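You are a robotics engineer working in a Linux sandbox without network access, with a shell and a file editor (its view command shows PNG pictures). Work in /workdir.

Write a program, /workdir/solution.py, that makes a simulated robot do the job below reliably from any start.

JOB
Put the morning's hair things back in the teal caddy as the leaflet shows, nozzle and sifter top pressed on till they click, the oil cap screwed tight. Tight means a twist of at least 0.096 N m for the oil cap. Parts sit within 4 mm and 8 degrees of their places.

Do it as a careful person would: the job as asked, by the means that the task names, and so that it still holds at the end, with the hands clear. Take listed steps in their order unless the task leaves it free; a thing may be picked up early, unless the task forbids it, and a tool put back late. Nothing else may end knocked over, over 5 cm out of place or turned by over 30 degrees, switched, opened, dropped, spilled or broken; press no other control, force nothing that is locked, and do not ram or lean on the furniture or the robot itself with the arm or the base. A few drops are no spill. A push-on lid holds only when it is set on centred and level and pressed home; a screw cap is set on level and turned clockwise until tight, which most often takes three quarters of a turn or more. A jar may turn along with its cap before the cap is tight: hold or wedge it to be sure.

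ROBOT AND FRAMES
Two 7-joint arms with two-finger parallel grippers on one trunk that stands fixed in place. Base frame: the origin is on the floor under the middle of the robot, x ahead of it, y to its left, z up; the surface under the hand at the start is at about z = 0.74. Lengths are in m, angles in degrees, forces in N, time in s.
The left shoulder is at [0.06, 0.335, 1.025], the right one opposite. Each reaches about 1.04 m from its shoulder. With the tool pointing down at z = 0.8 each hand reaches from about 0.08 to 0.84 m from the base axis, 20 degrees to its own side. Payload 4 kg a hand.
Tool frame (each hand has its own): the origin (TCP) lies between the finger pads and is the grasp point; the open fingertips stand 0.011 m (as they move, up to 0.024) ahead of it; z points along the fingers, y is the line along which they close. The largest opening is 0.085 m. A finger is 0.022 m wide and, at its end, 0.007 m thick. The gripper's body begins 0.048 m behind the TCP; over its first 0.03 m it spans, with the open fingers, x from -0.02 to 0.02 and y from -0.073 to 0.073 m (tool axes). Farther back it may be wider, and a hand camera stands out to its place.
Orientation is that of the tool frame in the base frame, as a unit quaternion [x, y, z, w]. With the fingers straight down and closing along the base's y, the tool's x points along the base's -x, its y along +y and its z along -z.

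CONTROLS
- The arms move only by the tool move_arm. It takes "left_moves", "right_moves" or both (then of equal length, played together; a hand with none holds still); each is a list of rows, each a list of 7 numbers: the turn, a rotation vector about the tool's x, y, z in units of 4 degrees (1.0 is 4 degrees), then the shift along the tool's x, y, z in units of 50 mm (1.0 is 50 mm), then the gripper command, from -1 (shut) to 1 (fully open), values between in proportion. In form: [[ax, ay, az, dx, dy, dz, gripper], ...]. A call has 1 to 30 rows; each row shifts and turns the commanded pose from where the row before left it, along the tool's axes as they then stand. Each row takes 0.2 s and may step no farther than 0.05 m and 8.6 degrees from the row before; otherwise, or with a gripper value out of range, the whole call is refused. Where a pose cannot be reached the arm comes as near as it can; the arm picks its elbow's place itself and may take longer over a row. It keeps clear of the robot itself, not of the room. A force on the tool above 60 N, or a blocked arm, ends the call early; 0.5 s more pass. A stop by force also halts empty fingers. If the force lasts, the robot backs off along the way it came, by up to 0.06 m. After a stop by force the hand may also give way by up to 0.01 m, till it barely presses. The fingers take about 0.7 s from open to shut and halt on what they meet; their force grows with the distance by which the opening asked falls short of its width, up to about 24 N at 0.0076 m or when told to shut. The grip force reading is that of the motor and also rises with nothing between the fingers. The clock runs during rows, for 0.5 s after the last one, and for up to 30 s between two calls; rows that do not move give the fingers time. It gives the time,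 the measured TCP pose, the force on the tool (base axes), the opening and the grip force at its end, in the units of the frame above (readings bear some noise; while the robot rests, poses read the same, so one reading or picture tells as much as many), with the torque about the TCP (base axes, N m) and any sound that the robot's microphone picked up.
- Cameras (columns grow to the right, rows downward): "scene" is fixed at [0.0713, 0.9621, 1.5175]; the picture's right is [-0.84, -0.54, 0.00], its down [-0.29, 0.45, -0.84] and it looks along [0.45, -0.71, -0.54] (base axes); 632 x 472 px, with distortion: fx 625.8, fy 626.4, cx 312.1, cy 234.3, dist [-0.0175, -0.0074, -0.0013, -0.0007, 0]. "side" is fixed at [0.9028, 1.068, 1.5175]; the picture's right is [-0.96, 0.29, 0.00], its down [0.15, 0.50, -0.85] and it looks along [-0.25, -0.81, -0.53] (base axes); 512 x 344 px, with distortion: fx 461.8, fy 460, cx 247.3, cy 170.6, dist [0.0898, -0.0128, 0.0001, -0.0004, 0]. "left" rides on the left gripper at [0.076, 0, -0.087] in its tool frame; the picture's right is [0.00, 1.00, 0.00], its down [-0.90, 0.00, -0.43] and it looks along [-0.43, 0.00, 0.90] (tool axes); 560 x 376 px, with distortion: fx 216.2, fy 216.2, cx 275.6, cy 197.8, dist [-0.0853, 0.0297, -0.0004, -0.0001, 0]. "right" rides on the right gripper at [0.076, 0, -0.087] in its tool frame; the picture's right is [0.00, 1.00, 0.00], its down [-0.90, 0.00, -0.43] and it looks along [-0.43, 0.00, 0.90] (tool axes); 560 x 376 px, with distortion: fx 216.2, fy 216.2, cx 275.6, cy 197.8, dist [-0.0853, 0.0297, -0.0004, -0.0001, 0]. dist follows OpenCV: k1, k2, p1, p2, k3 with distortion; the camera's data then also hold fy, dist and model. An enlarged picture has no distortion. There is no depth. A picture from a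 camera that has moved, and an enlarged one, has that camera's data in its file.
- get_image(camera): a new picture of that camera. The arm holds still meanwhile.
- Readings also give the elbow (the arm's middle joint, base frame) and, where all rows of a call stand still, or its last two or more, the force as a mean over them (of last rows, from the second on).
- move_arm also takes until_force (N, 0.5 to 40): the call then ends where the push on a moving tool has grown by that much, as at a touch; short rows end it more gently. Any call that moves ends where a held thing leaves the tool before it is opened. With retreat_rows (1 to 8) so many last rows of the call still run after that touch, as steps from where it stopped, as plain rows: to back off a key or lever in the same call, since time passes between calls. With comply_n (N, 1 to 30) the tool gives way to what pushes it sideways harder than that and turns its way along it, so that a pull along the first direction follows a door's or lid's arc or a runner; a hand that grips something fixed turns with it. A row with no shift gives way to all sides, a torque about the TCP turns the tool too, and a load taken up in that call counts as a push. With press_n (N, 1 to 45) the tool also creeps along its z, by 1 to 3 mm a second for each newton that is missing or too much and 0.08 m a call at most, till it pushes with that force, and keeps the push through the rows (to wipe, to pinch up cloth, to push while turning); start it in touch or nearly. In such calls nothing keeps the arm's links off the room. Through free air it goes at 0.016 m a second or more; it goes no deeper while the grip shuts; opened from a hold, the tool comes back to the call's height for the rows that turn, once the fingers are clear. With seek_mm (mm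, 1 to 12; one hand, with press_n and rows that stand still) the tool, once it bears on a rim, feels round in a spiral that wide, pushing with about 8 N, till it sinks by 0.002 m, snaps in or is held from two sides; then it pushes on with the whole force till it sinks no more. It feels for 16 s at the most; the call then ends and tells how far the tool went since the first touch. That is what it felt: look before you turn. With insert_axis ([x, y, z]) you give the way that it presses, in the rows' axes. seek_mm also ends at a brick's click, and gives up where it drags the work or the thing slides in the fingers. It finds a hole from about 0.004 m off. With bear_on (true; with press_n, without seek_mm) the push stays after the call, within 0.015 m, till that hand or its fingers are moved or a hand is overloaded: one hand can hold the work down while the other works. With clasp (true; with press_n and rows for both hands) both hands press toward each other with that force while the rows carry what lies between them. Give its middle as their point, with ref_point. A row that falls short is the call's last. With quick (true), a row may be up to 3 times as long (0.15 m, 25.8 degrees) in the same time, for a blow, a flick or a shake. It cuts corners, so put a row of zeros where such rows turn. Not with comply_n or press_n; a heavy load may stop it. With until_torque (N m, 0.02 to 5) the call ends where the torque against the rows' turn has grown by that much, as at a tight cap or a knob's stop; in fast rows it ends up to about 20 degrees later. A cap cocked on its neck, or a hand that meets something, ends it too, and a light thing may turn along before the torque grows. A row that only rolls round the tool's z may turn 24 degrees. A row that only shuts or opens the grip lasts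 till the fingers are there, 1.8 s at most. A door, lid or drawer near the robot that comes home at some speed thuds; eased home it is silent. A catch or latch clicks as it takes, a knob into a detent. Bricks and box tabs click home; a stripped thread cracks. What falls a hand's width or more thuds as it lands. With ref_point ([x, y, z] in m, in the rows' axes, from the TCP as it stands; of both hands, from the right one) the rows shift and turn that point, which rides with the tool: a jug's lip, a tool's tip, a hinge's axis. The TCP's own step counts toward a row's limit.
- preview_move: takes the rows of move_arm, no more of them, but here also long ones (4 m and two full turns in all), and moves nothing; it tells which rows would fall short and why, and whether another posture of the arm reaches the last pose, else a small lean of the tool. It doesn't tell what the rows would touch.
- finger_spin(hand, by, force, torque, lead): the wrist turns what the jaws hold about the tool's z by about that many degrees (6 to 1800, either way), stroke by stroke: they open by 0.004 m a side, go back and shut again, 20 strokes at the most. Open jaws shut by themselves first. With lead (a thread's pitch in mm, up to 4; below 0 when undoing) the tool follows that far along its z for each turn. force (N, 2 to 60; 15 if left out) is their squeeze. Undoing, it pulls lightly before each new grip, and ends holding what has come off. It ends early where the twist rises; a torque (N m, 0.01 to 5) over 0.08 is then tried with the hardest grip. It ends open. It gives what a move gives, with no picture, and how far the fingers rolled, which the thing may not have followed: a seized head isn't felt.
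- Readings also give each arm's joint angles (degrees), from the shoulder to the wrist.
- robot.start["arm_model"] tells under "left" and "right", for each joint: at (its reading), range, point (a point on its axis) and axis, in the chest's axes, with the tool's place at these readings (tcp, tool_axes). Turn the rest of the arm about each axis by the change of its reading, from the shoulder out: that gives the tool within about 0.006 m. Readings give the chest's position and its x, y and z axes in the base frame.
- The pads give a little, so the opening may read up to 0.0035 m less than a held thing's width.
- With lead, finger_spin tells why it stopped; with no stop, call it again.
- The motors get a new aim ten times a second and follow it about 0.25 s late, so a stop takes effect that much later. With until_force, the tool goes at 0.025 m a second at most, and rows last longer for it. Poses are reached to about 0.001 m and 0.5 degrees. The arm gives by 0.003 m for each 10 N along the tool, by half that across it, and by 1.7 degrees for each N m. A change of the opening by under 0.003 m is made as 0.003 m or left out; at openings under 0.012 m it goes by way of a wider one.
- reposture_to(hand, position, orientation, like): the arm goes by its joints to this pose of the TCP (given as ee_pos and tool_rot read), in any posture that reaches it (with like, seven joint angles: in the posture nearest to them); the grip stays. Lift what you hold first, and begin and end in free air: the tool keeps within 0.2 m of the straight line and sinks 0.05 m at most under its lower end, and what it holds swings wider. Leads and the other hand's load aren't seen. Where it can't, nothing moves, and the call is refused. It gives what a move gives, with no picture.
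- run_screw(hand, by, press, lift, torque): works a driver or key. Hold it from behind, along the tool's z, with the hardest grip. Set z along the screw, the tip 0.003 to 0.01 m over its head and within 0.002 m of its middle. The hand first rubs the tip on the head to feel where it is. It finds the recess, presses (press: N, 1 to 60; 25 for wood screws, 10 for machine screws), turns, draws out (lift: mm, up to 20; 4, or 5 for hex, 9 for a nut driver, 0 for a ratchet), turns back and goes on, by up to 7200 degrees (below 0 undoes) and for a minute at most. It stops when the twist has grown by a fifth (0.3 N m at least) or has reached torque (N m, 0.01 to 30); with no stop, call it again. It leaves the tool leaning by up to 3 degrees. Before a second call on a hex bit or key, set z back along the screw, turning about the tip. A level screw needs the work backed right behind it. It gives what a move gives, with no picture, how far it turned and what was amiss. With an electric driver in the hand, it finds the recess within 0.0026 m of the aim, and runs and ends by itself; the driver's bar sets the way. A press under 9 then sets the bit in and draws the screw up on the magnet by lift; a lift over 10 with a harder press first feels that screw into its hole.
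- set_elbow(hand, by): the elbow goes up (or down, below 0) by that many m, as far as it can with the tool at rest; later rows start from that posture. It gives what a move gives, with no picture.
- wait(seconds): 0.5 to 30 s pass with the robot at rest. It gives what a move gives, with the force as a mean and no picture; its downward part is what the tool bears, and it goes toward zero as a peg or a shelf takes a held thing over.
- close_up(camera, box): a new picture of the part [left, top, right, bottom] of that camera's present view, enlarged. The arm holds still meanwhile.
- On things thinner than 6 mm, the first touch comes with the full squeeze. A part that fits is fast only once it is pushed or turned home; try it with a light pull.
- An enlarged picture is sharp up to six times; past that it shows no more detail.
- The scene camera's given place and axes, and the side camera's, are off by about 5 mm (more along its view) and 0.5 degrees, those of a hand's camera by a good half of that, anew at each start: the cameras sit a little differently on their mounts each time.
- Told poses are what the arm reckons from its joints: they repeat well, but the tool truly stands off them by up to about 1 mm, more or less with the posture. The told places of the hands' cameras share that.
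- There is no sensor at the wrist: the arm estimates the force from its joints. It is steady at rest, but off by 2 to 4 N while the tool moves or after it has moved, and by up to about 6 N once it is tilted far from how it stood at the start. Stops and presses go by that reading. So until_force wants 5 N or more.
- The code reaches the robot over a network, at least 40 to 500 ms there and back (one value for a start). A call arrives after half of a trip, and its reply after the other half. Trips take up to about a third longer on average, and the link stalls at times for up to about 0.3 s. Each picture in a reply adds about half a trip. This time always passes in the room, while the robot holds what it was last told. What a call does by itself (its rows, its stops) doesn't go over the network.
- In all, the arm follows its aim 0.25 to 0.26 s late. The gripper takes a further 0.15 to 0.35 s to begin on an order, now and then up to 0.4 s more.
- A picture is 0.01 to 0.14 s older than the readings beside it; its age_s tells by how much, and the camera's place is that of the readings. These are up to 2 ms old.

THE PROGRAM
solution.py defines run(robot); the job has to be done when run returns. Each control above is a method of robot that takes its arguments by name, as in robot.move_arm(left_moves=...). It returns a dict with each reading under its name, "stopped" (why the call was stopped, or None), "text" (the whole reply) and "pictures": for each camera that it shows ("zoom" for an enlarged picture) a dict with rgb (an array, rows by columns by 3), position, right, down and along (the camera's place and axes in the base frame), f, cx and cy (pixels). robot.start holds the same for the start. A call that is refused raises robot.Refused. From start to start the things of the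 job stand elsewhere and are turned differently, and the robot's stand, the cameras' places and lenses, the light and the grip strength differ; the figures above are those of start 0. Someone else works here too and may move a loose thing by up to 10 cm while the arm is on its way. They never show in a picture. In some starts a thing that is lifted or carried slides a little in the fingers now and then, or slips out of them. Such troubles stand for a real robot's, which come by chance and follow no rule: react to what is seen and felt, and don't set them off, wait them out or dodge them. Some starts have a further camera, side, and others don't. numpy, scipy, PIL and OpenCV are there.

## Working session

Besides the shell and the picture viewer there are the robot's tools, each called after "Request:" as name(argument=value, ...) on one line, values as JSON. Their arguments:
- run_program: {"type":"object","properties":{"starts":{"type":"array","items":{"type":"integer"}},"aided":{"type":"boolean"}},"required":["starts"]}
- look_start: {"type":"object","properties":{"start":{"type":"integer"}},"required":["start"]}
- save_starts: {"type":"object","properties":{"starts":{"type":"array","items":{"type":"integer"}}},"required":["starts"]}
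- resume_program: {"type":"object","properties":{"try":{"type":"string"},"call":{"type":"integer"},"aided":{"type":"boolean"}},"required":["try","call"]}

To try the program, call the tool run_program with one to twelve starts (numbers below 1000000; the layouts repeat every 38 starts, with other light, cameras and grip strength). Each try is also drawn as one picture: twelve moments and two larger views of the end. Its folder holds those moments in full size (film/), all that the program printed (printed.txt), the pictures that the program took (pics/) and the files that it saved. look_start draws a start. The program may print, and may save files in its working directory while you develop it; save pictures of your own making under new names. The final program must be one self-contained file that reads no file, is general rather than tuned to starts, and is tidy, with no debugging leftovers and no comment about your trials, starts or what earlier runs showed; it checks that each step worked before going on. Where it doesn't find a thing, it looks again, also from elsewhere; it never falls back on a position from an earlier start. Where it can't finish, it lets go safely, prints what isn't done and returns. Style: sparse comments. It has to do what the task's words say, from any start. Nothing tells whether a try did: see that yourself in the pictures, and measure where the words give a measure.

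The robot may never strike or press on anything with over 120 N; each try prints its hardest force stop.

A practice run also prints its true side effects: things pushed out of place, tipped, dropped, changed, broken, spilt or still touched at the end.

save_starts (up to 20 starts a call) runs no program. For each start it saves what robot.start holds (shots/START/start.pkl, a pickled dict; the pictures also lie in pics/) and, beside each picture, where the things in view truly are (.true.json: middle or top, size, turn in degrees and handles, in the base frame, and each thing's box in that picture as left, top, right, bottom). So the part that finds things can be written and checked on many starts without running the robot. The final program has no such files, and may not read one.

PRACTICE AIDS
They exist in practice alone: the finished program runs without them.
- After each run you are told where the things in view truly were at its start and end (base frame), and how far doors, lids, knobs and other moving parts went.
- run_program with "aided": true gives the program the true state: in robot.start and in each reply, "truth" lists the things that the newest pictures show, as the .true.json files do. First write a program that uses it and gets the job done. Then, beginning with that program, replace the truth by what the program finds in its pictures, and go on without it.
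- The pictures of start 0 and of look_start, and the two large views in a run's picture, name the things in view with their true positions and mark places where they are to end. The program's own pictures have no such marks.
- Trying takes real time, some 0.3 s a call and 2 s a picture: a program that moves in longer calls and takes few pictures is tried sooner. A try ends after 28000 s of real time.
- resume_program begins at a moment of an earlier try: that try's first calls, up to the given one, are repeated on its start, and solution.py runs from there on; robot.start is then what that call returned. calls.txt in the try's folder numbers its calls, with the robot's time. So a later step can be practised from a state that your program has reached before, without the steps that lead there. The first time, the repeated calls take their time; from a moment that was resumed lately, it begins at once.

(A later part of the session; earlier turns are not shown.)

View /workdir/tmp/m.png

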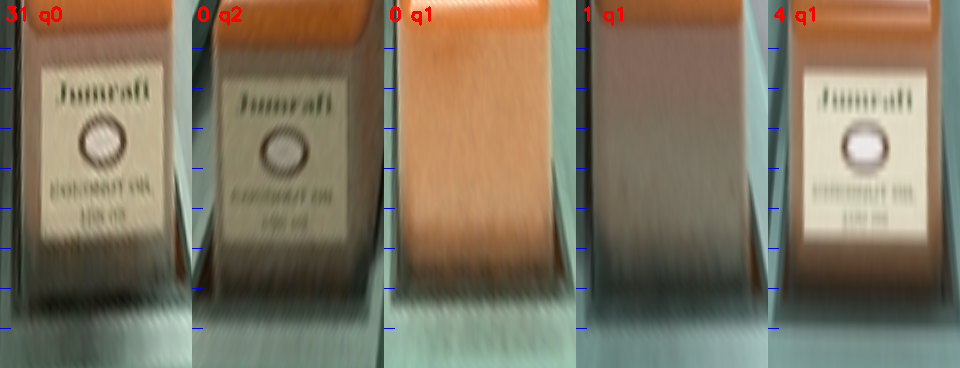

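```bash
cd /workdir && cat build.sh && wc -l src/*.py && cat src/a_geometry.py src/b_vision.py
```

```text
cat /workdir/src/[a-z]_*.py > /workdir/dev/main.py
  193 src/a_geometry.py
  334 src/b_vision.py
  186 src/c_arm.py
   79 src/d_things.py
  216 src/e_plan.py
  531 src/f_job.py
 1539 total
"""Put the hair things back in the caddy, in the order that the leaflet shows.

Lengths are in millimetres and angles in degrees. A pose is a 4x4 matrix, or a stack of them.
"""
from copy import copy
from itertools import product

import cv2
import numpy as np
from numpy.linalg import inv, norm
from scipy.ndimage import gaussian_filter1d
from scipy.optimize import least_squares
from scipy.spatial.transform import Rotation

X, Y, Z = range(3)
TABLE = 740
PLAY = 8  # between each open pad and the thing
HOVER = 20  # between a carried thing and the mouth that it goes into
THREAD = 3  # the oil cap's pitch
TIGHT = 0.096  # N m
DETOUR = 45  # what setting a thing down and picking it up again costs the planner


class Trouble(Exception):
    """A step did not go as planned."""


# ---------------------------------------------------------------- poses

def pose(turn=(0, 0, 0), at=(0, 0, 0)):
    turn, at = np.broadcast_arrays(np.asarray(turn, float), np.asarray(at, float))
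    T = np.zeros(turn.shape[:-1] + (4, 4))
    T[..., :3, :3] = Rotation.from_rotvec(np.radians(turn).reshape(-1, 3)).as_matrix().reshape(turn.shape + (3,))
    T[..., :3, 3], T[..., 3, 3] = at, 1
    return T


def about(axis, angle):
    return pose(np.multiply.outer(angle, np.eye(3)[axis]))


def along(axis, distance):
    return pose(at=np.multiply.outer(distance, np.eye(3)[axis]))


def from_axes(axes, metres):
    return pose(Rotation.from_matrix(np.transpose(axes)).as_rotvec(degrees=True), 1000 * np.array(metres))


def apply(T, points):
    return np.asarray(points) @ T[..., :3, :3].swapaxes(-1, -2) + T[..., None, :3, 3]


def turn_of(T):
    return Rotation.from_matrix(T[..., :3, :3]).as_rotvec(degrees=True)


def apart(A, B):
    """Distance and angle between two poses."""
    D = inv(A) @ B
    return norm(D[..., :3, 3], axis=-1), norm(turn_of(D), axis=-1)


def blend(A, B, share):
    D = inv(A) @ B
    return A @ pose(np.multiply.outer(share, turn_of(D)), np.multiply.outer(share, D[:3, 3]))


def upright(T):
    return pose((0, 0, np.degrees(np.arctan2(T[Y, X], T[X, X]))), T[:3, 3])


def angle_between(a, b):
    return np.degrees(np.arctan2(norm(np.cross(a, b), axis=-1), np.sum(a * b, -1)))


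def wrap(angle, period=360):
    return (angle + period / 2) % period - period / 2


def grid(*ranges):
    return [values.ravel() for values in np.meshgrid(*ranges, indexing='ij')]


# ---------------------------------------------------------------- shapes

class Part:
    """A closed surface through a stack of rings, with a rounded box around it."""

    def __init__(self, rings, corner=0):
        rings = np.array(rings, float)
        count, n = rings.shape[:2]
        self.points = np.vstack([rings.reshape(-1, 3), rings[0].mean(0), rings[-1].mean(0)])
        i, j, last = np.arange(n), (np.arange(n) + 1) % n, (count - 1) * n
        faces = [np.c_[j, i, np.full(n, count * n)], np.c_[last + i, last + j, np.full(n, count * n + 1)]]
        for k in range(0, last, n):
            faces += [k + np.c_[i, j, n + j], k + np.c_[i, n + j, n + i]]
        self.faces = np.vstack(faces)
        low, high = self.points.min(0), self.points.max(0)
        self.box = pose(at=(low + high) / 2), (high - low) / 2, corner


def lathe(profile, x=0, y=0):
    a = np.arange(32) * np.pi / 16
    rings = [np.c_[x + r * np.cos(a), y + r * np.sin(a), np.full(32, z)] for r, z in profile]
    return Part(rings, max(r for r, _ in profile))


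def block(profile, x=0, y=0, corner=0):
    quarter = np.radians([0, 30, 60, 90] if corner else [0])
    signs = (1, 1), (-1, 1), (-1, -1), (1, -1)
    return Part([[(x + sx * (a - corner) + corner * np.cos(t + k * np.pi / 2),
                   y + sy * (b - corner) + corner * np.sin(t + k * np.pi / 2), z)
                  for k, (sx, sy) in enumerate(signs) for t in quarter] for a, b, z in profile], corner)


def oval(profile, z):
    t = np.arange(32) * np.pi / 16
    return Part([np.c_[a * np.cos(t), np.full(32, y), z - b * np.sin(t)] for a, b, y in profile])


def well(x, y, top, a, b=None, wall=4.5):
    profile = (wall, 14), (wall, top), (2, top), (0, top - 2), (0, 14)
    if b is None:
        return lathe([(a + out, z) for out, z in profile], x, y)
    return block([(a + out, b + out, z) for out, z in profile], x, y)


def box_distance(points, box):
    centre, half, corner = box
    d = np.abs((points - centre[:3, 3]) @ centre[:3, :3]) - half
    a, b = d[..., 0] + corner, d[..., 1] + corner
    side = np.hypot(np.maximum(a, 0), np.maximum(b, 0)) + np.minimum(np.maximum(a, b), 0) - corner
    return np.hypot(np.maximum(side, 0), np.maximum(d[..., 2], 0)) + np.minimum(np.maximum(side, d[..., 2]), 0)


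class Thing:
    """A rigid thing. Its z runs up from its foot when it is in the caddy, where -y is the front.

    parts: what shows clear edges and the colour (hue range and least saturation); vague: what does
    not; rests: the ways in which it can stand or lie; step: the least turn about z that leaves its
    outline the same (0 for a round thing); levels: how high over the table it may be found.
    """

    def __init__(self, name, parts, colour, vague=(), rests=('stand',), step=0, levels=(0, 6)):
        self.name, self.colour, self.step, self.levels = name, colour, step, levels
        self.parts, self.plain = [*parts, *vague], len(parts)
        self.tinted = np.vstack([part.points for part in parts])
        starts = np.cumsum([0] + [len(part.points) for part in self.parts])
        self.points = np.vstack([part.points for part in self.parts])
        self.faces = np.vstack([part.faces + start for part, start in zip(self.parts, starts)])
        a, b, c = self.points[self.faces.T]
        self.normals = np.cross(b - a, c - a)
        self.normals /= norm(self.normals, axis=1, keepdims=True)
        ends = np.sort(np.vstack([self.faces[:, pair] for pair in ([0, 1], [1, 2], [2, 0])]), 1)
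        order = np.lexsort(ends.T).reshape(-1, 2)
        order = order[ends[order[:, 0], 0] < starts[len(parts)]]
        self.edges, self.sides = ends[order[:, 0]], order % len(self.faces)
        self.solid = self.faces[:, 0] < starts[len(parts)]
        self.creased = np.sum(self.normals[self.sides[:, 0]] * self.normals[self.sides[:, 1]], 1) < 0.85
        self.height = self.points[:, Z].max()
        self.middle = along(Z, self.height / 2)
        self.radius = norm(self.points - self.middle[:3, 3], axis=1).max()
        self.rests = [self.resting(way) for way in rests]
        self.base, self.local, self.lost = None, None, False

    def resting(self, way):
        """The poses on the table, over all turns, with the middle above the origin."""
        T = about(X, {'stand': 0, 'back': -90, 'face': 90, 'head': 180, 'nose': -110}[way]) @ inv(self.middle)
        T = along(Z, TABLE - apply(T, [*self.points, (0, 0, 0)])[:, Z].min()) @ T
        span = (self.step or 1) if way in ('stand', 'head') else 360
        return about(Z, np.arange(0, span, 12)) @ T

    @property
    def pose(self):
        return self.local if self.base is None else self.base.pose @ self.local

    @pose.setter
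    def pose(self, T):
        self.local = T if self.base is None else inv(self.base.pose) @ T

    @property
    def centre(self):
        return (self.pose @ self.middle)[:3, 3]

    def ride_on(self, base):
        T = self.pose
        self.base = base
        self.pose = T

    def boxes(self):
        T = self.pose
        return [(T @ part.box[0], *part.box[1:]) for part in self.parts]


# ---------------------------------------------------------------- vision

class Camera:
    def __init__(self):
        self.mount = np.eye(4)
        self.white = None


class View:
    """One picture. The spheres are those of the robot, whose part of the picture is left out."""

    def __init__(self, picture, camera, spheres):
        self.camera, self.rgb = camera, picture['rgb']
        self.told = from_axes([picture[key] for key in ('right', 'down', 'along')], picture['position'])
        self.focal = np.array([picture['f'], picture.get('fy', picture['f'])])
        self.principal = np.array([picture['cx'], picture['cy']])
        self.dist = picture.get('dist')
        self.size = np.array(self.rgb.shape[1::-1])
        self.smooth = cv2.GaussianBlur(np.log(self.rgb.astype(np.float32) + 25), (0, 0), 0.8)
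        self.clear = self.beside(*spheres)
        self.masks = {}
        if camera.white is None:
            x, y = grid(np.arange(350, 800, 15), np.arange(-450, 450, 15))
            table = self.project(np.c_[x, y, np.full(len(x), TABLE)])
            seen = self.at(self.rgb, table[self.shows(table)]).astype(float) + 1
            camera.white = np.median(seen / seen.mean(1, keepdims=True), 0)

    @property
    def pose(self):
        return self.told @ self.camera.mount

    @property
    def eye(self):
        return self.pose[:3, 3]

    def project(self, points):
        T = self.pose
        local = (points - T[:3, 3]) @ T[:3, :3]
        u = local[..., :2] / np.maximum(local[..., 2:], 1)
        if self.dist is not None:
            k1, k2, p1, p2 = self.dist[:4]
            x, y = u[..., :1], u[..., 1:]
            r2 = np.minimum(x * x + y * y, 3)
            u = u * (1 + k1 * r2 + k2 * r2 * r2) + np.concatenate(
                [2 * p1 * x * y + p2 * (r2 + 2 * x * x), p1 * (r2 + 2 * y * y) + 2 * p2 * x * y], -1)
        return u * self.focal + self.principal

    def rays(self, pixels):
        u = (np.reshape(pixels, (-1, 2)) - self.principal) / self.focal
        if self.dist is not None:
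            u = cv2.undistortPoints(u[:, None], np.eye(3), np.array(self.dist, float))[:, 0]
        rays = np.c_[u, np.ones(len(u))] @ self.pose[:3, :3].T
        return rays / norm(rays, axis=1, keepdims=True)

    def scale(self, point):
        """Pixels per millimetre at a point."""
        return self.focal[0] / max((point - self.eye) @ self.pose[:3, Z], 1)

    def beside(self, centres, radii):
        v, u = np.mgrid[2:self.size[1]:4, 2:self.size[0]:4]
        offsets, radii = centres - self.eye, radii + 2.5
        far = norm(offsets, axis=1)
        keep = far > radii + 15
        limit = np.sqrt(far[keep] ** 2 - radii[keep] ** 2)
        hit = (self.rays(np.dstack([u, v])) @ offsets[keep].T > limit).any(1).reshape(u.shape)
        return cv2.resize(hit.astype(np.float32), tuple(self.size)) < 0.3

    def at(self, image, pixels):
        u = np.clip(np.round(pixels), 0, self.size - 1).astype(int)
        return image[u[..., 1], u[..., 0]]

    def shows(self, pixels):
        return ((pixels > 3) & (pixels < self.size - 4)).all(-1) & self.at(self.clear, pixels)

    def mask(self, colour, filled=True):
        if (colour, filled) not in self.masks:
            balanced = cv2.GaussianBlur(self.rgb / np.float32(255 * self.camera.white), (0, 0), 0.5)
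            hue, saturation, value = cv2.split(cv2.cvtColor(balanced, cv2.COLOR_RGB2HSV))
            mask = np.uint8(np.any([(hue > low) & (hue < high) & (saturation > least) & (value > 0.12)
                                    for low, high, least in np.reshape(colour, (-1, 3))], 0))
            if filled:
                borders = cv2.findContours(mask, cv2.RETR_EXTERNAL, cv2.CHAIN_APPROX_SIMPLE)[0]
                cv2.drawContours(mask, borders, -1, 1, -1)
            self.masks[colour, filled] = mask
        return self.masks[colour, filled]

    def hides(self, thing, T, points, vague=True):
        """Which of the points lie behind the thing when it is at T."""
        eye = apply(inv(T), [self.eye])[0]
        rays = apply(inv(T), points) - eye
        lengths = norm(rays, axis=1, keepdims=True)
        hidden = norm(np.cross(rays / lengths, thing.middle[:3, 3] - eye), axis=1) < thing.radius
        if hidden.any():
            triangles = thing.points[thing.faces] - eye
            triangles = triangles[(np.sum(thing.normals * triangles[:, 0], 1) < -1e-3) & (thing.solid | vague)]
            rays = np.float32(rays * (1 - 0.8 / lengths))[hidden].T
            a, b, c = np.float32(inv(triangles.swapaxes(1, 2))).swapaxes(0, 1) @ rays
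            hidden[hidden] = ((a > 1e-4) & (b > 1e-4) & (c > -1e-4) & (a + b + c > 1)).any(0)
        return hidden

    def visible(self, points, things):
        seen = self.shows(self.project(points))
        for thing, T in things:
            seen[seen] = ~self.hides(thing, T, points[seen])
        return seen

    def outline(self, thing, T, others=()):
        """Points of the thing along its visible edges, their pixels, and the edges' normals there."""
        corners = apply(T, thing.points)
        facing = np.sum(thing.normals @ T[:3, :3].T * (corners[thing.faces[:, 0]] - self.eye), 1) < 0
        a, b = facing[thing.sides.T]
        edges = thing.edges[(a != b) | (thing.creased & a)]
        pixels = self.project(corners)
        course = pixels[edges[:, 1]] - pixels[edges[:, 0]]
        lengths = norm(course, axis=1).clip(1e-6, 1500)
        total = np.cumsum(lengths)
        spots = np.arange(0.5, total[-1], np.clip(total[-1] / 600, 1.5, 8))
        k = np.searchsorted(total, spots)
        share = ((total[k] - spots) / lengths[k])[:, None]
        points = thing.points[edges[k, 0]] * share + thing.points[edges[k, 1]] * (1 - share)
        seen = self.visible(apply(T, points), others)
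        seen[seen] = ~self.hides(thing, T, apply(T, points[seen]), vague=False)
        points, course = points[seen], course[k[seen]]
        return points, self.project(apply(T, points)), course[:, ::-1] * [1, -1] / norm(course, axis=1, keepdims=True)

    def contrast(self, pixels, normals, reach, step):
        """Offsets along the normals, and how sharply the picture changes at each."""
        offsets = step * np.arange(-np.ceil(reach / step) - 1, np.ceil(reach / step) + 2)
        levels = 0
        for aside in (-1.5, 0, 1.5):
            line = (pixels + aside * normals[:, ::-1] * [1, -1])[:, None] + offsets[:, None] * normals[:, None]
            levels = levels + cv2.remap(self.smooth, np.float32(line), None, cv2.INTER_CUBIC,
                                        borderMode=cv2.BORDER_REPLICATE) / 3
        return offsets[1:-1], norm(levels[:, 2:] - levels[:, :-2], axis=2) / (2 * step)

    def nearest_edge(self, pixels, normals, reach):
        offsets, contrast = self.contrast(pixels, normals, reach + 0.5, 0.5)
        before, here, after = contrast[:, :-2], contrast[:, 1:-1], contrast[:, 2:]
        peak = (here > before) & (here >= after) & (here > 0.02)
        best = np.argmax(peak * np.minimum(here, 0.12) * np.exp(-2 * (offsets[1:-1] / reach) ** 2), 1)
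        pick = np.arange(len(pixels)), best
        bend = np.minimum(before[pick] - 2 * here[pick] + after[pick], -1e-9)
        return offsets[best + 1] + 0.25 * (before[pick] - after[pick]) / bend, peak[pick]


def edge_match(views, thing, T, others=(), slack=0.35):
    """The share of the thing's edges that the pictures show where they belong."""
    found = []
    for view in views:
        _, pixels, normals = view.outline(thing, T, others)
        if len(pixels) > 8:
            reach = max(1.0, slack * view.scale(T[:3, 3]))
            offset, peak = view.nearest_edge(pixels, normals, reach + 1)
            found.append(np.mean(peak & (np.abs(offset) < reach)))
    return np.mean(found) if found else 0


def fit(views, thing, T, spread, axes=None, others=()):
    """Move the thing from T onto the edges in the pictures.

    spread: how far off T may be, along and about the given axes (the thing's own if left out).
    """
    axes = T @ thing.middle if axes is None else axes
    spread, rng, x = np.array(spread, float), np.random.default_rng(0), np.zeros(6)

    def moved(x):
        return axes @ pose(x[..., 3:] * spread[3:], x[..., :3] * spread[:3]) @ inv(axes) @ T

    for search, reach in (1, 0), (0.4, 0), (0, 3), (0, 2), (0, 1.5):
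        terms = []
        for view in views:
            points, pixels, normals = view.outline(thing, moved(x), others)
            if len(points) > 8:
                nudged = view.project(apply(moved(x + 0.01 * np.eye(6)), points))
                terms.append((view, pixels, normals, np.sum((nudged - pixels) * normals, 2).T / 0.01))
        if not terms:
            break
        x = x + (search_step(terms, x, search, rng) if search else refine_step(terms, x, reach, axes[:3, 3]))
    return moved(x)


def search_step(terms, x, search, rng):
    """Try many small moves and close in on those that put the most edges on contrast."""
    tables = []
    for view, pixels, normals, slope in terms:
        every = slice(None, None, 1 + len(pixels) // 200)
        reach = np.clip(3 * search * np.percentile(norm(slope, axis=1), 90), 4, 150)
        offsets, contrast = view.contrast(pixels[every], normals[every], reach, 1)
        strength = contrast / (contrast + 0.05)
        tables.append((strength - gaussian_filter1d(strength, 5), slope[every], len(offsets) // 2))
    trials = search * rng.normal(size=(3000, 6))
    for blur in (1 / 25, 1 / 40, 0, 0):
        score = -0.004 * np.sum((x + trials) ** 2, 1)
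        for strength, slope, middle in tables:
            index = np.clip(trials @ slope.T + middle + 0.5, 0, 2 * middle).astype(int)
            strength = gaussian_filter1d(strength, max(0.6, blur * middle))
            score += strength[np.arange(len(slope)), index].mean(1) / len(tables)
        best = trials[np.argsort(-score)[:25]]
        trials = np.vstack([best, np.repeat(best, 40, 0) + search * max(3 * blur, 0.04) * rng.normal(size=(1000, 6))])
    return best[0]


def refine_step(terms, x, reach, place):
    slopes, misses, shares = [], [], []
    for view, pixels, normals, slope in terms:
        noise = max(0.5, 0.15 * view.scale(place))
        offset, found = view.nearest_edge(pixels, normals, 2 * reach * noise)
        slopes.append(slope[found] / noise)
        misses.append(offset[found] / noise)
        shares.append(np.full(found.sum(), min(1, 40 / len(pixels))))
    slope, miss, share = np.vstack(slopes), np.hstack(misses), np.hstack(shares)
    step = np.zeros(6)
    for _ in range(6):
        weight = share / (1 + ((miss - slope @ step) / (0.6 * reach)) ** 2)
        step = np.linalg.solve(slope.T * weight @ slope + np.eye(6), slope.T @ (weight * miss) - x)
    return step


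def evidence(view, thing, T):
    """How well a picture agrees with the thing being at T, and how much that picture counts."""
    hulls = [view.project(apply(T, part.points)) for part in thing.parts]
    low, high = np.vstack(hulls).min(0), np.vstack(hulls).max(0)
    if (high < 0).any() or (low > view.size).any() or (high - low > 3 * view.size).any():
        return 0, 0
    scale = view.scale(T[:3, 3])
    rim = int(np.clip(6 * scale, 3, 20))
    corner = np.floor(low).astype(int) - rim
    drawn = np.zeros(np.ceil(high - corner + rim).astype(int)[::-1], np.uint8)
    for k in np.argsort([-norm((T @ part.box[0])[:3, 3] - view.eye) for part in thing.parts]):
        cv2.fillConvexPoly(drawn, cv2.convexHull(np.int32(8 * (hulls[k] - corner))), 1 + int(k >= thing.plain), shift=3)
    around = (cv2.dilate(np.uint8(drawn == 1), np.ones((2 * rim + 1,) * 2, np.uint8)) > 0) & (drawn == 0)
    (u0, v0), (u1, v1) = np.maximum(corner, 0), np.minimum(corner + drawn.shape[::-1], view.size)
    window, part = np.s_[v0:v1, u0:u1], np.s_[v0 - corner[1]:v1 - corner[1], u0 - corner[0]:u1 - corner[0]]
    inside, around = view.clear[window] & (drawn[part] == 1), view.clear[window] & around[part]
    shown = inside.sum() / (np.sum(drawn == 1) + 1)
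    if shown < 0.3 or not around.any():
        return 0, 0
    weight = shown ** 2 * min(scale, 1.5)
    if thing.colour is None:
        return 1.5 * edge_match([view], thing, T, slack=1.0) - 0.3, weight
    mask = view.mask(thing.colour)[window]
    return mask[inside].mean() - mask[around].mean(), weight


def support(views, thing, T):
    scores, weights = np.transpose([evidence(view, thing, T) for view in views])
    return scores @ weights / (weights.sum() + 0.15)


def blobs(view, thing):
    """Pixels at which the middle of the thing's coloured part may be."""
    _, _, stats, centres = cv2.connectedComponentsWithStats(view.mask(thing.colour))
    size = np.ptp(thing.tinted, axis=0).max()
    for area, centre in zip(stats[1:, 4], centres[1:]):
        ray = view.rays(centre)[0]
        if area > 12 and ray[Z] < -0.2:
            scale = view.scale(view.eye + ray * (TABLE + 20 - view.eye[Z]) / ray[Z])
            if 0.04 < area / (size * scale) ** 2 < 2:
                yield centre


def mouths(views, thing):
    """Places where the bright rim of an open mouth shows, for a thing that has no colour."""
    x, y = np.meshgrid(np.arange(250, 920, 1.5), np.arange(-600, 600, 1.5))
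    plane = np.dstack([x, y, np.full_like(x, TABLE + thing.height)])
    radius = 1.5 * np.hypot(*np.mgrid[-14:15, -14:15])
    template = np.float32(np.exp(-((radius - 15.2) / 2.5) ** 2))
    template = (template - template[radius < 21].mean()) * (radius < 21)
    for view in views:
        pixels = view.project(plane)
        flat = cv2.remap(view.smooth.mean(2), np.float32(pixels), None, cv2.INTER_LINEAR)
        match = cv2.matchTemplate(np.pad(flat, 14), np.float32(template), cv2.TM_CCOEFF_NORMED) * view.shows(pixels)
        for _ in range(3):
            row, column = np.unravel_index(match.argmax(), match.shape)
            yield pose(at=plane[row, column] - [0, 0, thing.height])
            cv2.circle(match, (int(column), int(row)), 15, 0, -1)


def guesses(views, thing, allowed):
    if thing.colour is None:
        yield from filter(allowed, mouths(views, thing))
        return
    for view in views:
        for pixel in blobs(view, thing):
            ray = view.rays(pixel)[0]
            for rests, level in product(thing.rests, thing.levels):
                rests = along(Z, level) @ rests
                spots = apply(rests, [(thing.tinted.min(0) + thing.tinted.max(0)) / 2])[:, 0]
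                poses = pose(at=view.eye + np.outer((spots[:, Z] - view.eye[Z]) / ray[Z], ray) - spots) @ rests
                if any(map(allowed, poses[::4])):
                    score, k = max((evidence(view, thing, T)[0], k) for k, T in enumerate(poses))
                    if score > 0.15:
                        yield poses[k]


def on_table(T):
    return 200 < T[X, 3] < 980 and abs(T[Y, 3]) < 700


def climb(views, thing, T, steps=(6, 3, 1.5)):
    """Slide and turn a guess on the table while the pictures agree with it better."""
    score = support(views, thing, T)
    lying = abs(T[Z, Z]) < 0.9
    for step in steps:
        heading = about(Z, np.degrees(np.arctan2(T[Y, Z], T[X, Z])) * lying)
        moves = [heading @ along(axis, way * step) @ inv(heading) for axis in (X, Y) for way in (-1, 1)]
        moves += [about(Z, way * step * 60 / max(thing.radius, 30)) for way in (-1, 1) if thing.step or lying]
        for move in moves * 2:
            for _ in range(4):
                centre = pose(at=(T @ thing.middle)[:3, 3])
                trial = centre @ move @ inv(centre) @ T
                better = support(views, thing, trial)
                if better <= score:
                    break
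                score, T = better, trial
    return score, T


def spot(views, thing, allowed=on_table):
    """The thing's likeliest pose on the table, and the support for it."""
    def odds(found):
        score, T = found
        unusual = np.abs(T[Z, :3] - thing.rests[0][0, Z, :3]).max() > 0.5
        return score - 0.12 * unusual - max(0, abs(T[Y, 3]) - 470) / 400

    ranked = sorted(((support(views, thing, T), T) for T in guesses(views, thing, allowed)), key=odds, reverse=True)
    distinct = []
    for score, T in ranked:
        if score > 0.5 * ranked[0][0] and all(
                norm(T[:3, 3] - other[:3, 3]) > 25 or apart(T, other)[1] > 45 for other in distinct):
            distinct.append(T)
    return max((climb(views, thing, T) for T in distinct[:4]), key=odds, default=(0, None))
```

```bash
cd /workdir && cat src/c_arm.py src/d_things.py
```

```text
# ---------------------------------------------------------------- arms

def fingertip(opening):
    """How far the fingertips stand ahead of the TCP."""
    return 24 - 57.15 + np.sqrt(57.15 ** 2 - (opening / 2 - 6) ** 2)


def hand_spheres(opening):
    """Rows of x, y, z and radius in the tool frame."""
    half, tip = opening / 2, fingertip(opening)
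    side = [(x, half + 3.5, tip - back, 3.5) for x in (-7.5, 0, 7.5) for back in (3.5, 11, 18.5, 26, 33.5)]
    side += [(x, half + y, tip, 0) for x in (-11, 11) for y in (0, 7)]
    side += [(x, half + 7, tip - back, 6.5) for x in (-4.5, 4.5) for back in (21, 32)]
    side += [(x, y, z, 11) for x in (-9, 9) for y, z in (
        (half + 6, tip - 47), (half + 22, tip - 47), (half / 2 + 38, tip / 2 - 56), (half / 2 + 14, tip / 2 - 54),
        (56, -70), (52, -88), (20, -60))]
    side += [(60, 22, -148, 30)]
    body = [(0, 0, z, r) for z, r in ((-90, 42), (-135, 46), (-180, 48), (-225, 48), (-270, 48))]
    body += [(-41, 0, -93, 19), (-41, 0, -110, 19), (82, 0, -97, 22), (55, 0, -104, 16)]
    return np.vstack([side, np.multiply(side, [1, -1, 1, 1]), body])


class Arm:
    def __init__(self, robot, name):
        self.robot, self.name = robot, name
        start, model = robot.start, robot.start['arm_model'][name]
        chest = from_axes(start['chest axes'], start['chest position'])
        self.zero = np.array(model['at'])
        self.pivots = apply(chest, 1000 * np.array(model['point']))
        self.axes = np.array(model['axis']) @ chest[:3, :3].T
        self.axes /= norm(self.axes, axis=1, keepdims=True)
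        self.cross = np.cross(np.eye(3), self.axes[:, None])
        self.tool = chest @ from_axes(model['tool_axes'], model['tcp'])
        self.shoulder, self.wrist = self.pivots[1], apply(inv(self.tool), self.pivots)[5]
        self.side = np.sign(self.shoulder[Y])
        self.heard = ''
        self.read(start)
        self.aim, self.asked, self.held = self.pose, 85, None

    def read(self, reply):
        name = self.name
        turn = Rotation.from_quat(reply[name + '_tool_rot']).as_rotvec(degrees=True)
        self.pose = pose(turn, 1000 * np.array(reply[name + '_ee_pos']))
        self.joints = np.array(reply[name + '_joint angles'])
        self.opening, self.squeeze = 1000 * reply[name + '_opening'], reply[name + '_gripper_force']
        self.force, self.torque = np.array(reply[name + '_force']), np.array(reply[name + '_wrist_torque'])
        self.stopped, self.heard = reply.get('stopped'), self.heard + str(reply.get('heard', ''))

    @property
    def clicked(self):
        return 'snap' in self.heard or 'click' in self.heard

    def forward(self, joints):
        """The tool's pose, a point on each joint's axis, and the axes."""
        turn = np.radians(joints - self.zero)[..., None, None]
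        links = np.zeros(turn.shape[:-2] + (4, 4))
        links[..., :3, :3] = R = np.eye(3) + np.sin(turn) * self.cross + (1 - np.cos(turn)) * (self.cross @ self.cross)
        links[..., :3, 3], links[..., 3, 3] = self.pivots - (R @ self.pivots[..., None])[..., 0], 1
        for k in range(1, 7):
            links[..., k, :, :] = links[..., k - 1, :, :] @ links[..., k, :, :]
        R = links[..., :3, :3]
        return (links[..., 6, :, :] @ self.tool, (R @ self.pivots[..., None])[..., 0] + links[..., :3, 3],
                (R @ self.axes[..., None])[..., 0])

    def newton(self, joints, goals, free, columns):
        """One step of the free joints toward the goals, and the error before it."""
        tools, pivots, axes = self.forward(joints)
        offset = (goals - tools)[..., :3, 3] / 300
        twist = np.cross(tools[..., :3, columns], goals[..., :3, columns], axis=-2).sum(-1) / min(len(columns), 2)
        moves = np.cross(axes, tools[..., None, :3, 3] - pivots) / 300
        if len(columns) == 1:
            axes = axes - axes @ tools[..., :3, Z, None] * tools[..., None, :3, Z]
        slope = np.concatenate([moves, axes], -1) * np.array(free)[:, None]
        error = np.concatenate([offset, twist], -1)
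        step = slope @ np.linalg.solve(slope.swapaxes(-1, -2) @ slope + 1e-4 * np.eye(6), error[..., None])
        step = np.degrees(step[..., 0])
        return joints + step / np.maximum(1, np.abs(step).max(-1, keepdims=True) / 20), norm(error, axis=-1)

    def natural(self, goals):
        """Joint angles with the elbow on top; NaN where there are none."""
        reach = apply(goals, [self.wrist])[..., 0, :] - self.shoulder
        joints = np.tile([0., 40, 0, 70, 0, 70, 0], reach.shape[:-1] + (1,))
        joints[..., 0] = np.degrees(np.arctan2(reach[..., Y], reach[..., X])) * self.axes[0, Z]
        for _ in range(14):
            joints, error = self.newton(joints, goals, (1, 1, 0, 1, 1, 1, 0), [Z])
        tools, _, axes = self.forward(joints)
        now, then = tools[..., :3, X], goals[..., :3, X]
        joints[..., 6] = np.degrees(np.arctan2(np.sum(np.cross(now, then) * axes[..., 6, :], -1), np.sum(now * then, -1)))
        found = (error < 2e-3) & (np.sum(tools[..., :3, Z] * goals[..., :3, Z], -1) > 0)
        return np.where(found[..., None], joints, np.nan)

    def follow(self, tools):
        """The joint angles that the arm is expected to take along a path."""
        joints, path = self.joints, []
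        for tool in tools:
            for _ in range(3):
                joints = self.newton(joints, tool, (1,) * 7, [X, Y, Z])[0]
            path.append(joints)

    @staticmethod
    def strain(joints):
        """A cost that grows near the joints' limits and near a straight elbow or wrist."""
        low, high = np.array([[-130, -60, -140, 16, -140, 14, -163], [130, 110, 140, 139, 140, 112, 163]])
        margin = np.minimum(joints - low, high - joints)
        cost = np.sum((np.maximum(0, 1 - margin / [30, 20, 30, 20, 40, 20, 40]) * 2.5) ** 2, -1)
        return np.where((margin > 0).all(-1), cost, np.inf)

    def spheres(self, joints=None, opening=None, tools=None, load=True):
        """Centres and radii that cover the arm, the hand and what it holds."""
        modelled, pivots, _ = self.forward(self.joints if joints is None else joints)
        if tools is None:
            tools = self.pose if joints is None else modelled
        hand = hand_spheres(self.opening if opening is None else opening)
        if self.held and load:
            skin = apply(self.held.local, self.held.skin)
            hand = np.vstack([hand, np.c_[skin, np.zeros(len(skin))]])
        share = np.linspace(0, 1, 7)[:, None]
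        links = [pivots[..., [a], :] * (1 - share) + pivots[..., [b], :] * share for a, b in ((1, 3), (3, 5))]
        return np.concatenate([apply(tools, hand[:, :3]), *links], -2), np.r_[hand[:, 3], np.full(14, 55)]

    def send(self, steps, **options):
        command = self.asked / 42.5 - 1
        rows = [[*map(float, turn_of(step) / 4), *map(float, step[:3, 3] / 50), float(command)] for step in steps]
        self.read(self.robot.move_arm(**{self.name + '_moves': rows}, **options))

    def move(self, tools, stride=45, **options):
        """Pass through the poses. The robot keeps its own commanded pose, which aim keeps track of."""
        path = [self.aim]
        for tool in tools:
            distance, angle = apart(path[-1], tool)
            count = 1 + int(max(distance / stride, angle / 8.4))
            path += list(blend(path[-1], tool, np.arange(1, count + 1) / count))
        steps = inv(path[:-1]) @ path[1:]
        for k in range(0, len(steps), 30):
            self.send(steps[k:k + 30], **options)
            if self.stopped:
                break
        self.aim = self.pose if self.stopped else blend(path[-1], self.pose, 0.4)
        self.check_hold()

    def go(self, tool, within=2.0, stride=25):
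        """Move straight to a pose through free air."""
        for _ in range(3):
            distance, angle = apart(self.pose, tool)
            if distance < within and angle < within / 2.5 + 0.2:
                return
            self.move([tool], stride)
            if self.stopped:
                break
        distance, angle = apart(self.pose, tool)
        if distance > 3 or angle > 2:
            raise Trouble(f'the {self.name} hand did not get where it was sent')

    def feel(self, tool, force=8, stride=10):
        """Move straight toward a pose until something is touched; returns how far short it ended."""
        self.move([tool], stride, until_force=force)
        return apart(self.pose, tool)[0]

    def press(self, force, seek=0):
        """Press straight down, feeling round for the way in if there is a width to seek."""
        options = {'seek_mm': int(seek)} if seek else {}
        self.send([np.eye(4)] * 10, press_n=force, insert_axis=[*map(float, -self.pose[Z, :3])], **options)
        self.aim = self.pose

    def grip(self, opening):
        self.asked = np.clip(opening, 0, 85)
        self.send([np.eye(4)])

    def rest(self):
        self.read(self.robot.wait(seconds=0.5))

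    def raise_elbow(self):
        self.read(self.robot.set_elbow(hand=self.name, by=0.15))

    def let_go(self):
        thing, self.held = self.held, None
        thing.ride_on(None)

    def check_hold(self):
        if self.held and (self.opening < self.width - 4.5 or 'left the' in str(self.stopped)):
            thing, self.held.lost = self.held, True
            self.let_go()
            raise Trouble(f'the {thing.name} slipped out of the fingers')


# ---------------------------------------------------------------- the things

class Grips:
    """Tool poses in a thing's frame: turned about its axis by spin, and by pitch about the closing line.

    The axis passes between the pads at the given height, inset from the fingertips.
    """

    def __init__(self, width, back, spin, pitch, height, inset, cost):
        self.width, self.back, self.spin, self.pitch, self.cost = width, back, spin, pitch, cost
        self.poses = along(Z, height) @ about(Z, spin) @ about(Y, 180 + pitch) @ along(Z, inset - fingertip(width))


class Item(Thing):
    """A thing that goes in the caddy.

    seat: where its foot ends on its parent; depth: how far it travels from first contact; symmetry: the
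    least turn that leaves it as the leaflet shows. top and side: the grip's width, the least height of
    the pads (top) or their height (side), and the spins that suit.
    """

    def __init__(self, name, parts, colour, parent, seat, depth, top, side, symmetry=15, joint=None, **more):
        super().__init__(name, parts, colour, **more)
        self.parent, self.offset, self.depth, self.symmetry = parent, pose(at=seat), depth, symmetry
        self.placed, self.facing_known = False, symmetry < 360 or colour is not None
        self.joint, self.fast = joint, joint is None
        width, low, spins = top
        inset = min(15, (self.height - low) / 2 - 3)
        spin, pitch = grid(spins, np.arange(-32, 33, 8))
        rise = inset * np.cos(np.radians(pitch)) + 11 * np.abs(np.sin(np.radians(pitch)))
        back, cost = self.height - low + 25, (pitch / 9) ** 2
        self.top = Grips(width, back, spin, pitch, low + rise, inset, cost)
        self.under = Grips(width, 50, spin, 180 + pitch, min(low + 6, 16) - rise, inset, cost)
        width, height, spins = side
        spin, way, lean, inset = grid(spins, (-90, 90), (-20, -10, 0, 10, 20), (14, 9, 6, 3.5, 1.5))
        self.side = Grips(width, 65, spin, way + lean, height, inset, (lean / 9) ** 2 + 12 / inset)
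        self.skin = np.vstack([apply(centre, [(x, y, z) for z in np.linspace(-c, c, int(c / 7) + 2) for x, y in (
            (a, 0), (0, b), (-a, 0), (0, -b), *[(i * (a - 0.3 * r), j * (b - 0.3 * r)) for i in (-1, 1) for j in (-1, 1)])])
            for centre, (a, b, c), r in (part.box for part in self.parts)])

    @property
    def seat(self):
        return self.parent.pose @ self.offset

    def grips_at(self, T):
        return self.top if T[Z, Z] > 0.7 else self.under if T[Z, Z] < -0.7 else self.side


def catalogue():
    """The caddy, the wooden rest, and the items in the leaflet's order."""
    any_way, square = np.arange(0, 360, 15), np.arange(0, 360, 90)
    caddy = Thing('caddy', [block([(120, 70, 2), (120, 70, 13.5)], corner=2), well(-82, -30, 42, 20.5, 20.5),
                            well(0, -34, 34, 26.8), well(82, -30, 42, 21.8), well(-45, 42, 69, 8.8),
                            well(45, 42, 59, 11.8, 3.8, wall=5)], (140, 178, 0.12), step=180, levels=[0])
    rest = Thing('wooden rest', [block([(50, 90, 0), (50, 90, 6)])], ((26, 42, 0.2), (208, 245, 0.2)), step=180, levels=[0])
    bottle = Item('oil bottle', [block([(19.7, 19.7, 0), (19.7, 19.7, 86)], corner=3),
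                                 lathe([(10, 86), (10, 108), (6, 108), (6, 90)])], (8, 32, 0.45),
                  caddy, (-82, -30, 14), 28, (40, 56, square), (40, 24, square), 180, rests=('stand', 'back'), step=90)
    nozzle = Item('nozzle', [lathe([(5, 0), (6.2, 1.5), (6.2, 7), (10.2, 7), (10.2, 10), (6, 10), (6, 21), (1.9, 29)])],
                  (90, 138, 0.22), bottle, (0, 0, 101), 7, (12.5, 12, any_way), (20.4, -0.5, any_way),
                  joint='click', rests=('stand', 'nose'))
    cap = Item('oil cap', [lathe([(14.7, 0), (14.7, 42.5), (13.2, 44)])], (35, 58, 0.45),
               bottle, (0, 0, 96), 34, (29, 20, any_way), (29, 5, any_way), joint='screw', rests=('stand', 'back', 'head'))
    shaker = Item('powder shaker', [lathe([(21, 0), (21, 105), (17, 105), (17, 117), (13.4, 117), (13.4, 95)])], None,
                  caddy, (82, -30, 14), 28, (42, 74, any_way), (42, 40, any_way), 360, rests=('stand', 'back'))
    sifter = Item('sifter top', [lathe([(21, 0), (21, 18), (19, 20)])], (322, 355, 0.22),
                  shaker, (0, 0, 106), 11, (42, 2.5, any_way), (42, 0, any_way), joint='click', rests=('stand', 'back', 'head'))
    jar = Item('hair band jar', [lathe([(27, 46), (27, 56.5), (25.5, 58)])], (177, 198, 0.35),
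               caddy, (0, -34, 14), 20, (54, 40, any_way), (51, 20, any_way),
               vague=[lathe([(25.7, 0), (25.7, 46)])], rests=('stand', 'back', 'head'))
    brush = Item('hairbrush', [lathe([(6.5, 0), (8, 2), (8, 99)]), oval([(23, 37.5, -4), (23, 37.5, 8)], 132)],
                 (8, 30, 0.45), caddy, (-45, 42, 14), 55, (46, 117, (90, 270)), (16, 68, any_way), 360,
                 vague=[oval([(21, 35, -17), (19, 33, -4)], 132)], rests=('back', 'face'), step=360)
    comb = Item('comb', [block([(8, 3, 0), (11, 3, 3), (11, 3, 78)]), block([(5.7, 3, 78), (5.7, 3, 175)], x=-5.3)],
                (208, 245, 0.25), caddy, (45, 42, 14), 45, (6, 140, (0, 180)), (22, 62, (90, 270)), 360,
                vague=[block([(14.3, 2, 79), (14.3, 2, 174)], x=14.7)], rests=('back', 'face'), step=360, levels=(0, 16))
    return caddy, rest, [bottle, nozzle, cap, shaker, sifter, jar, brush, comb]
```

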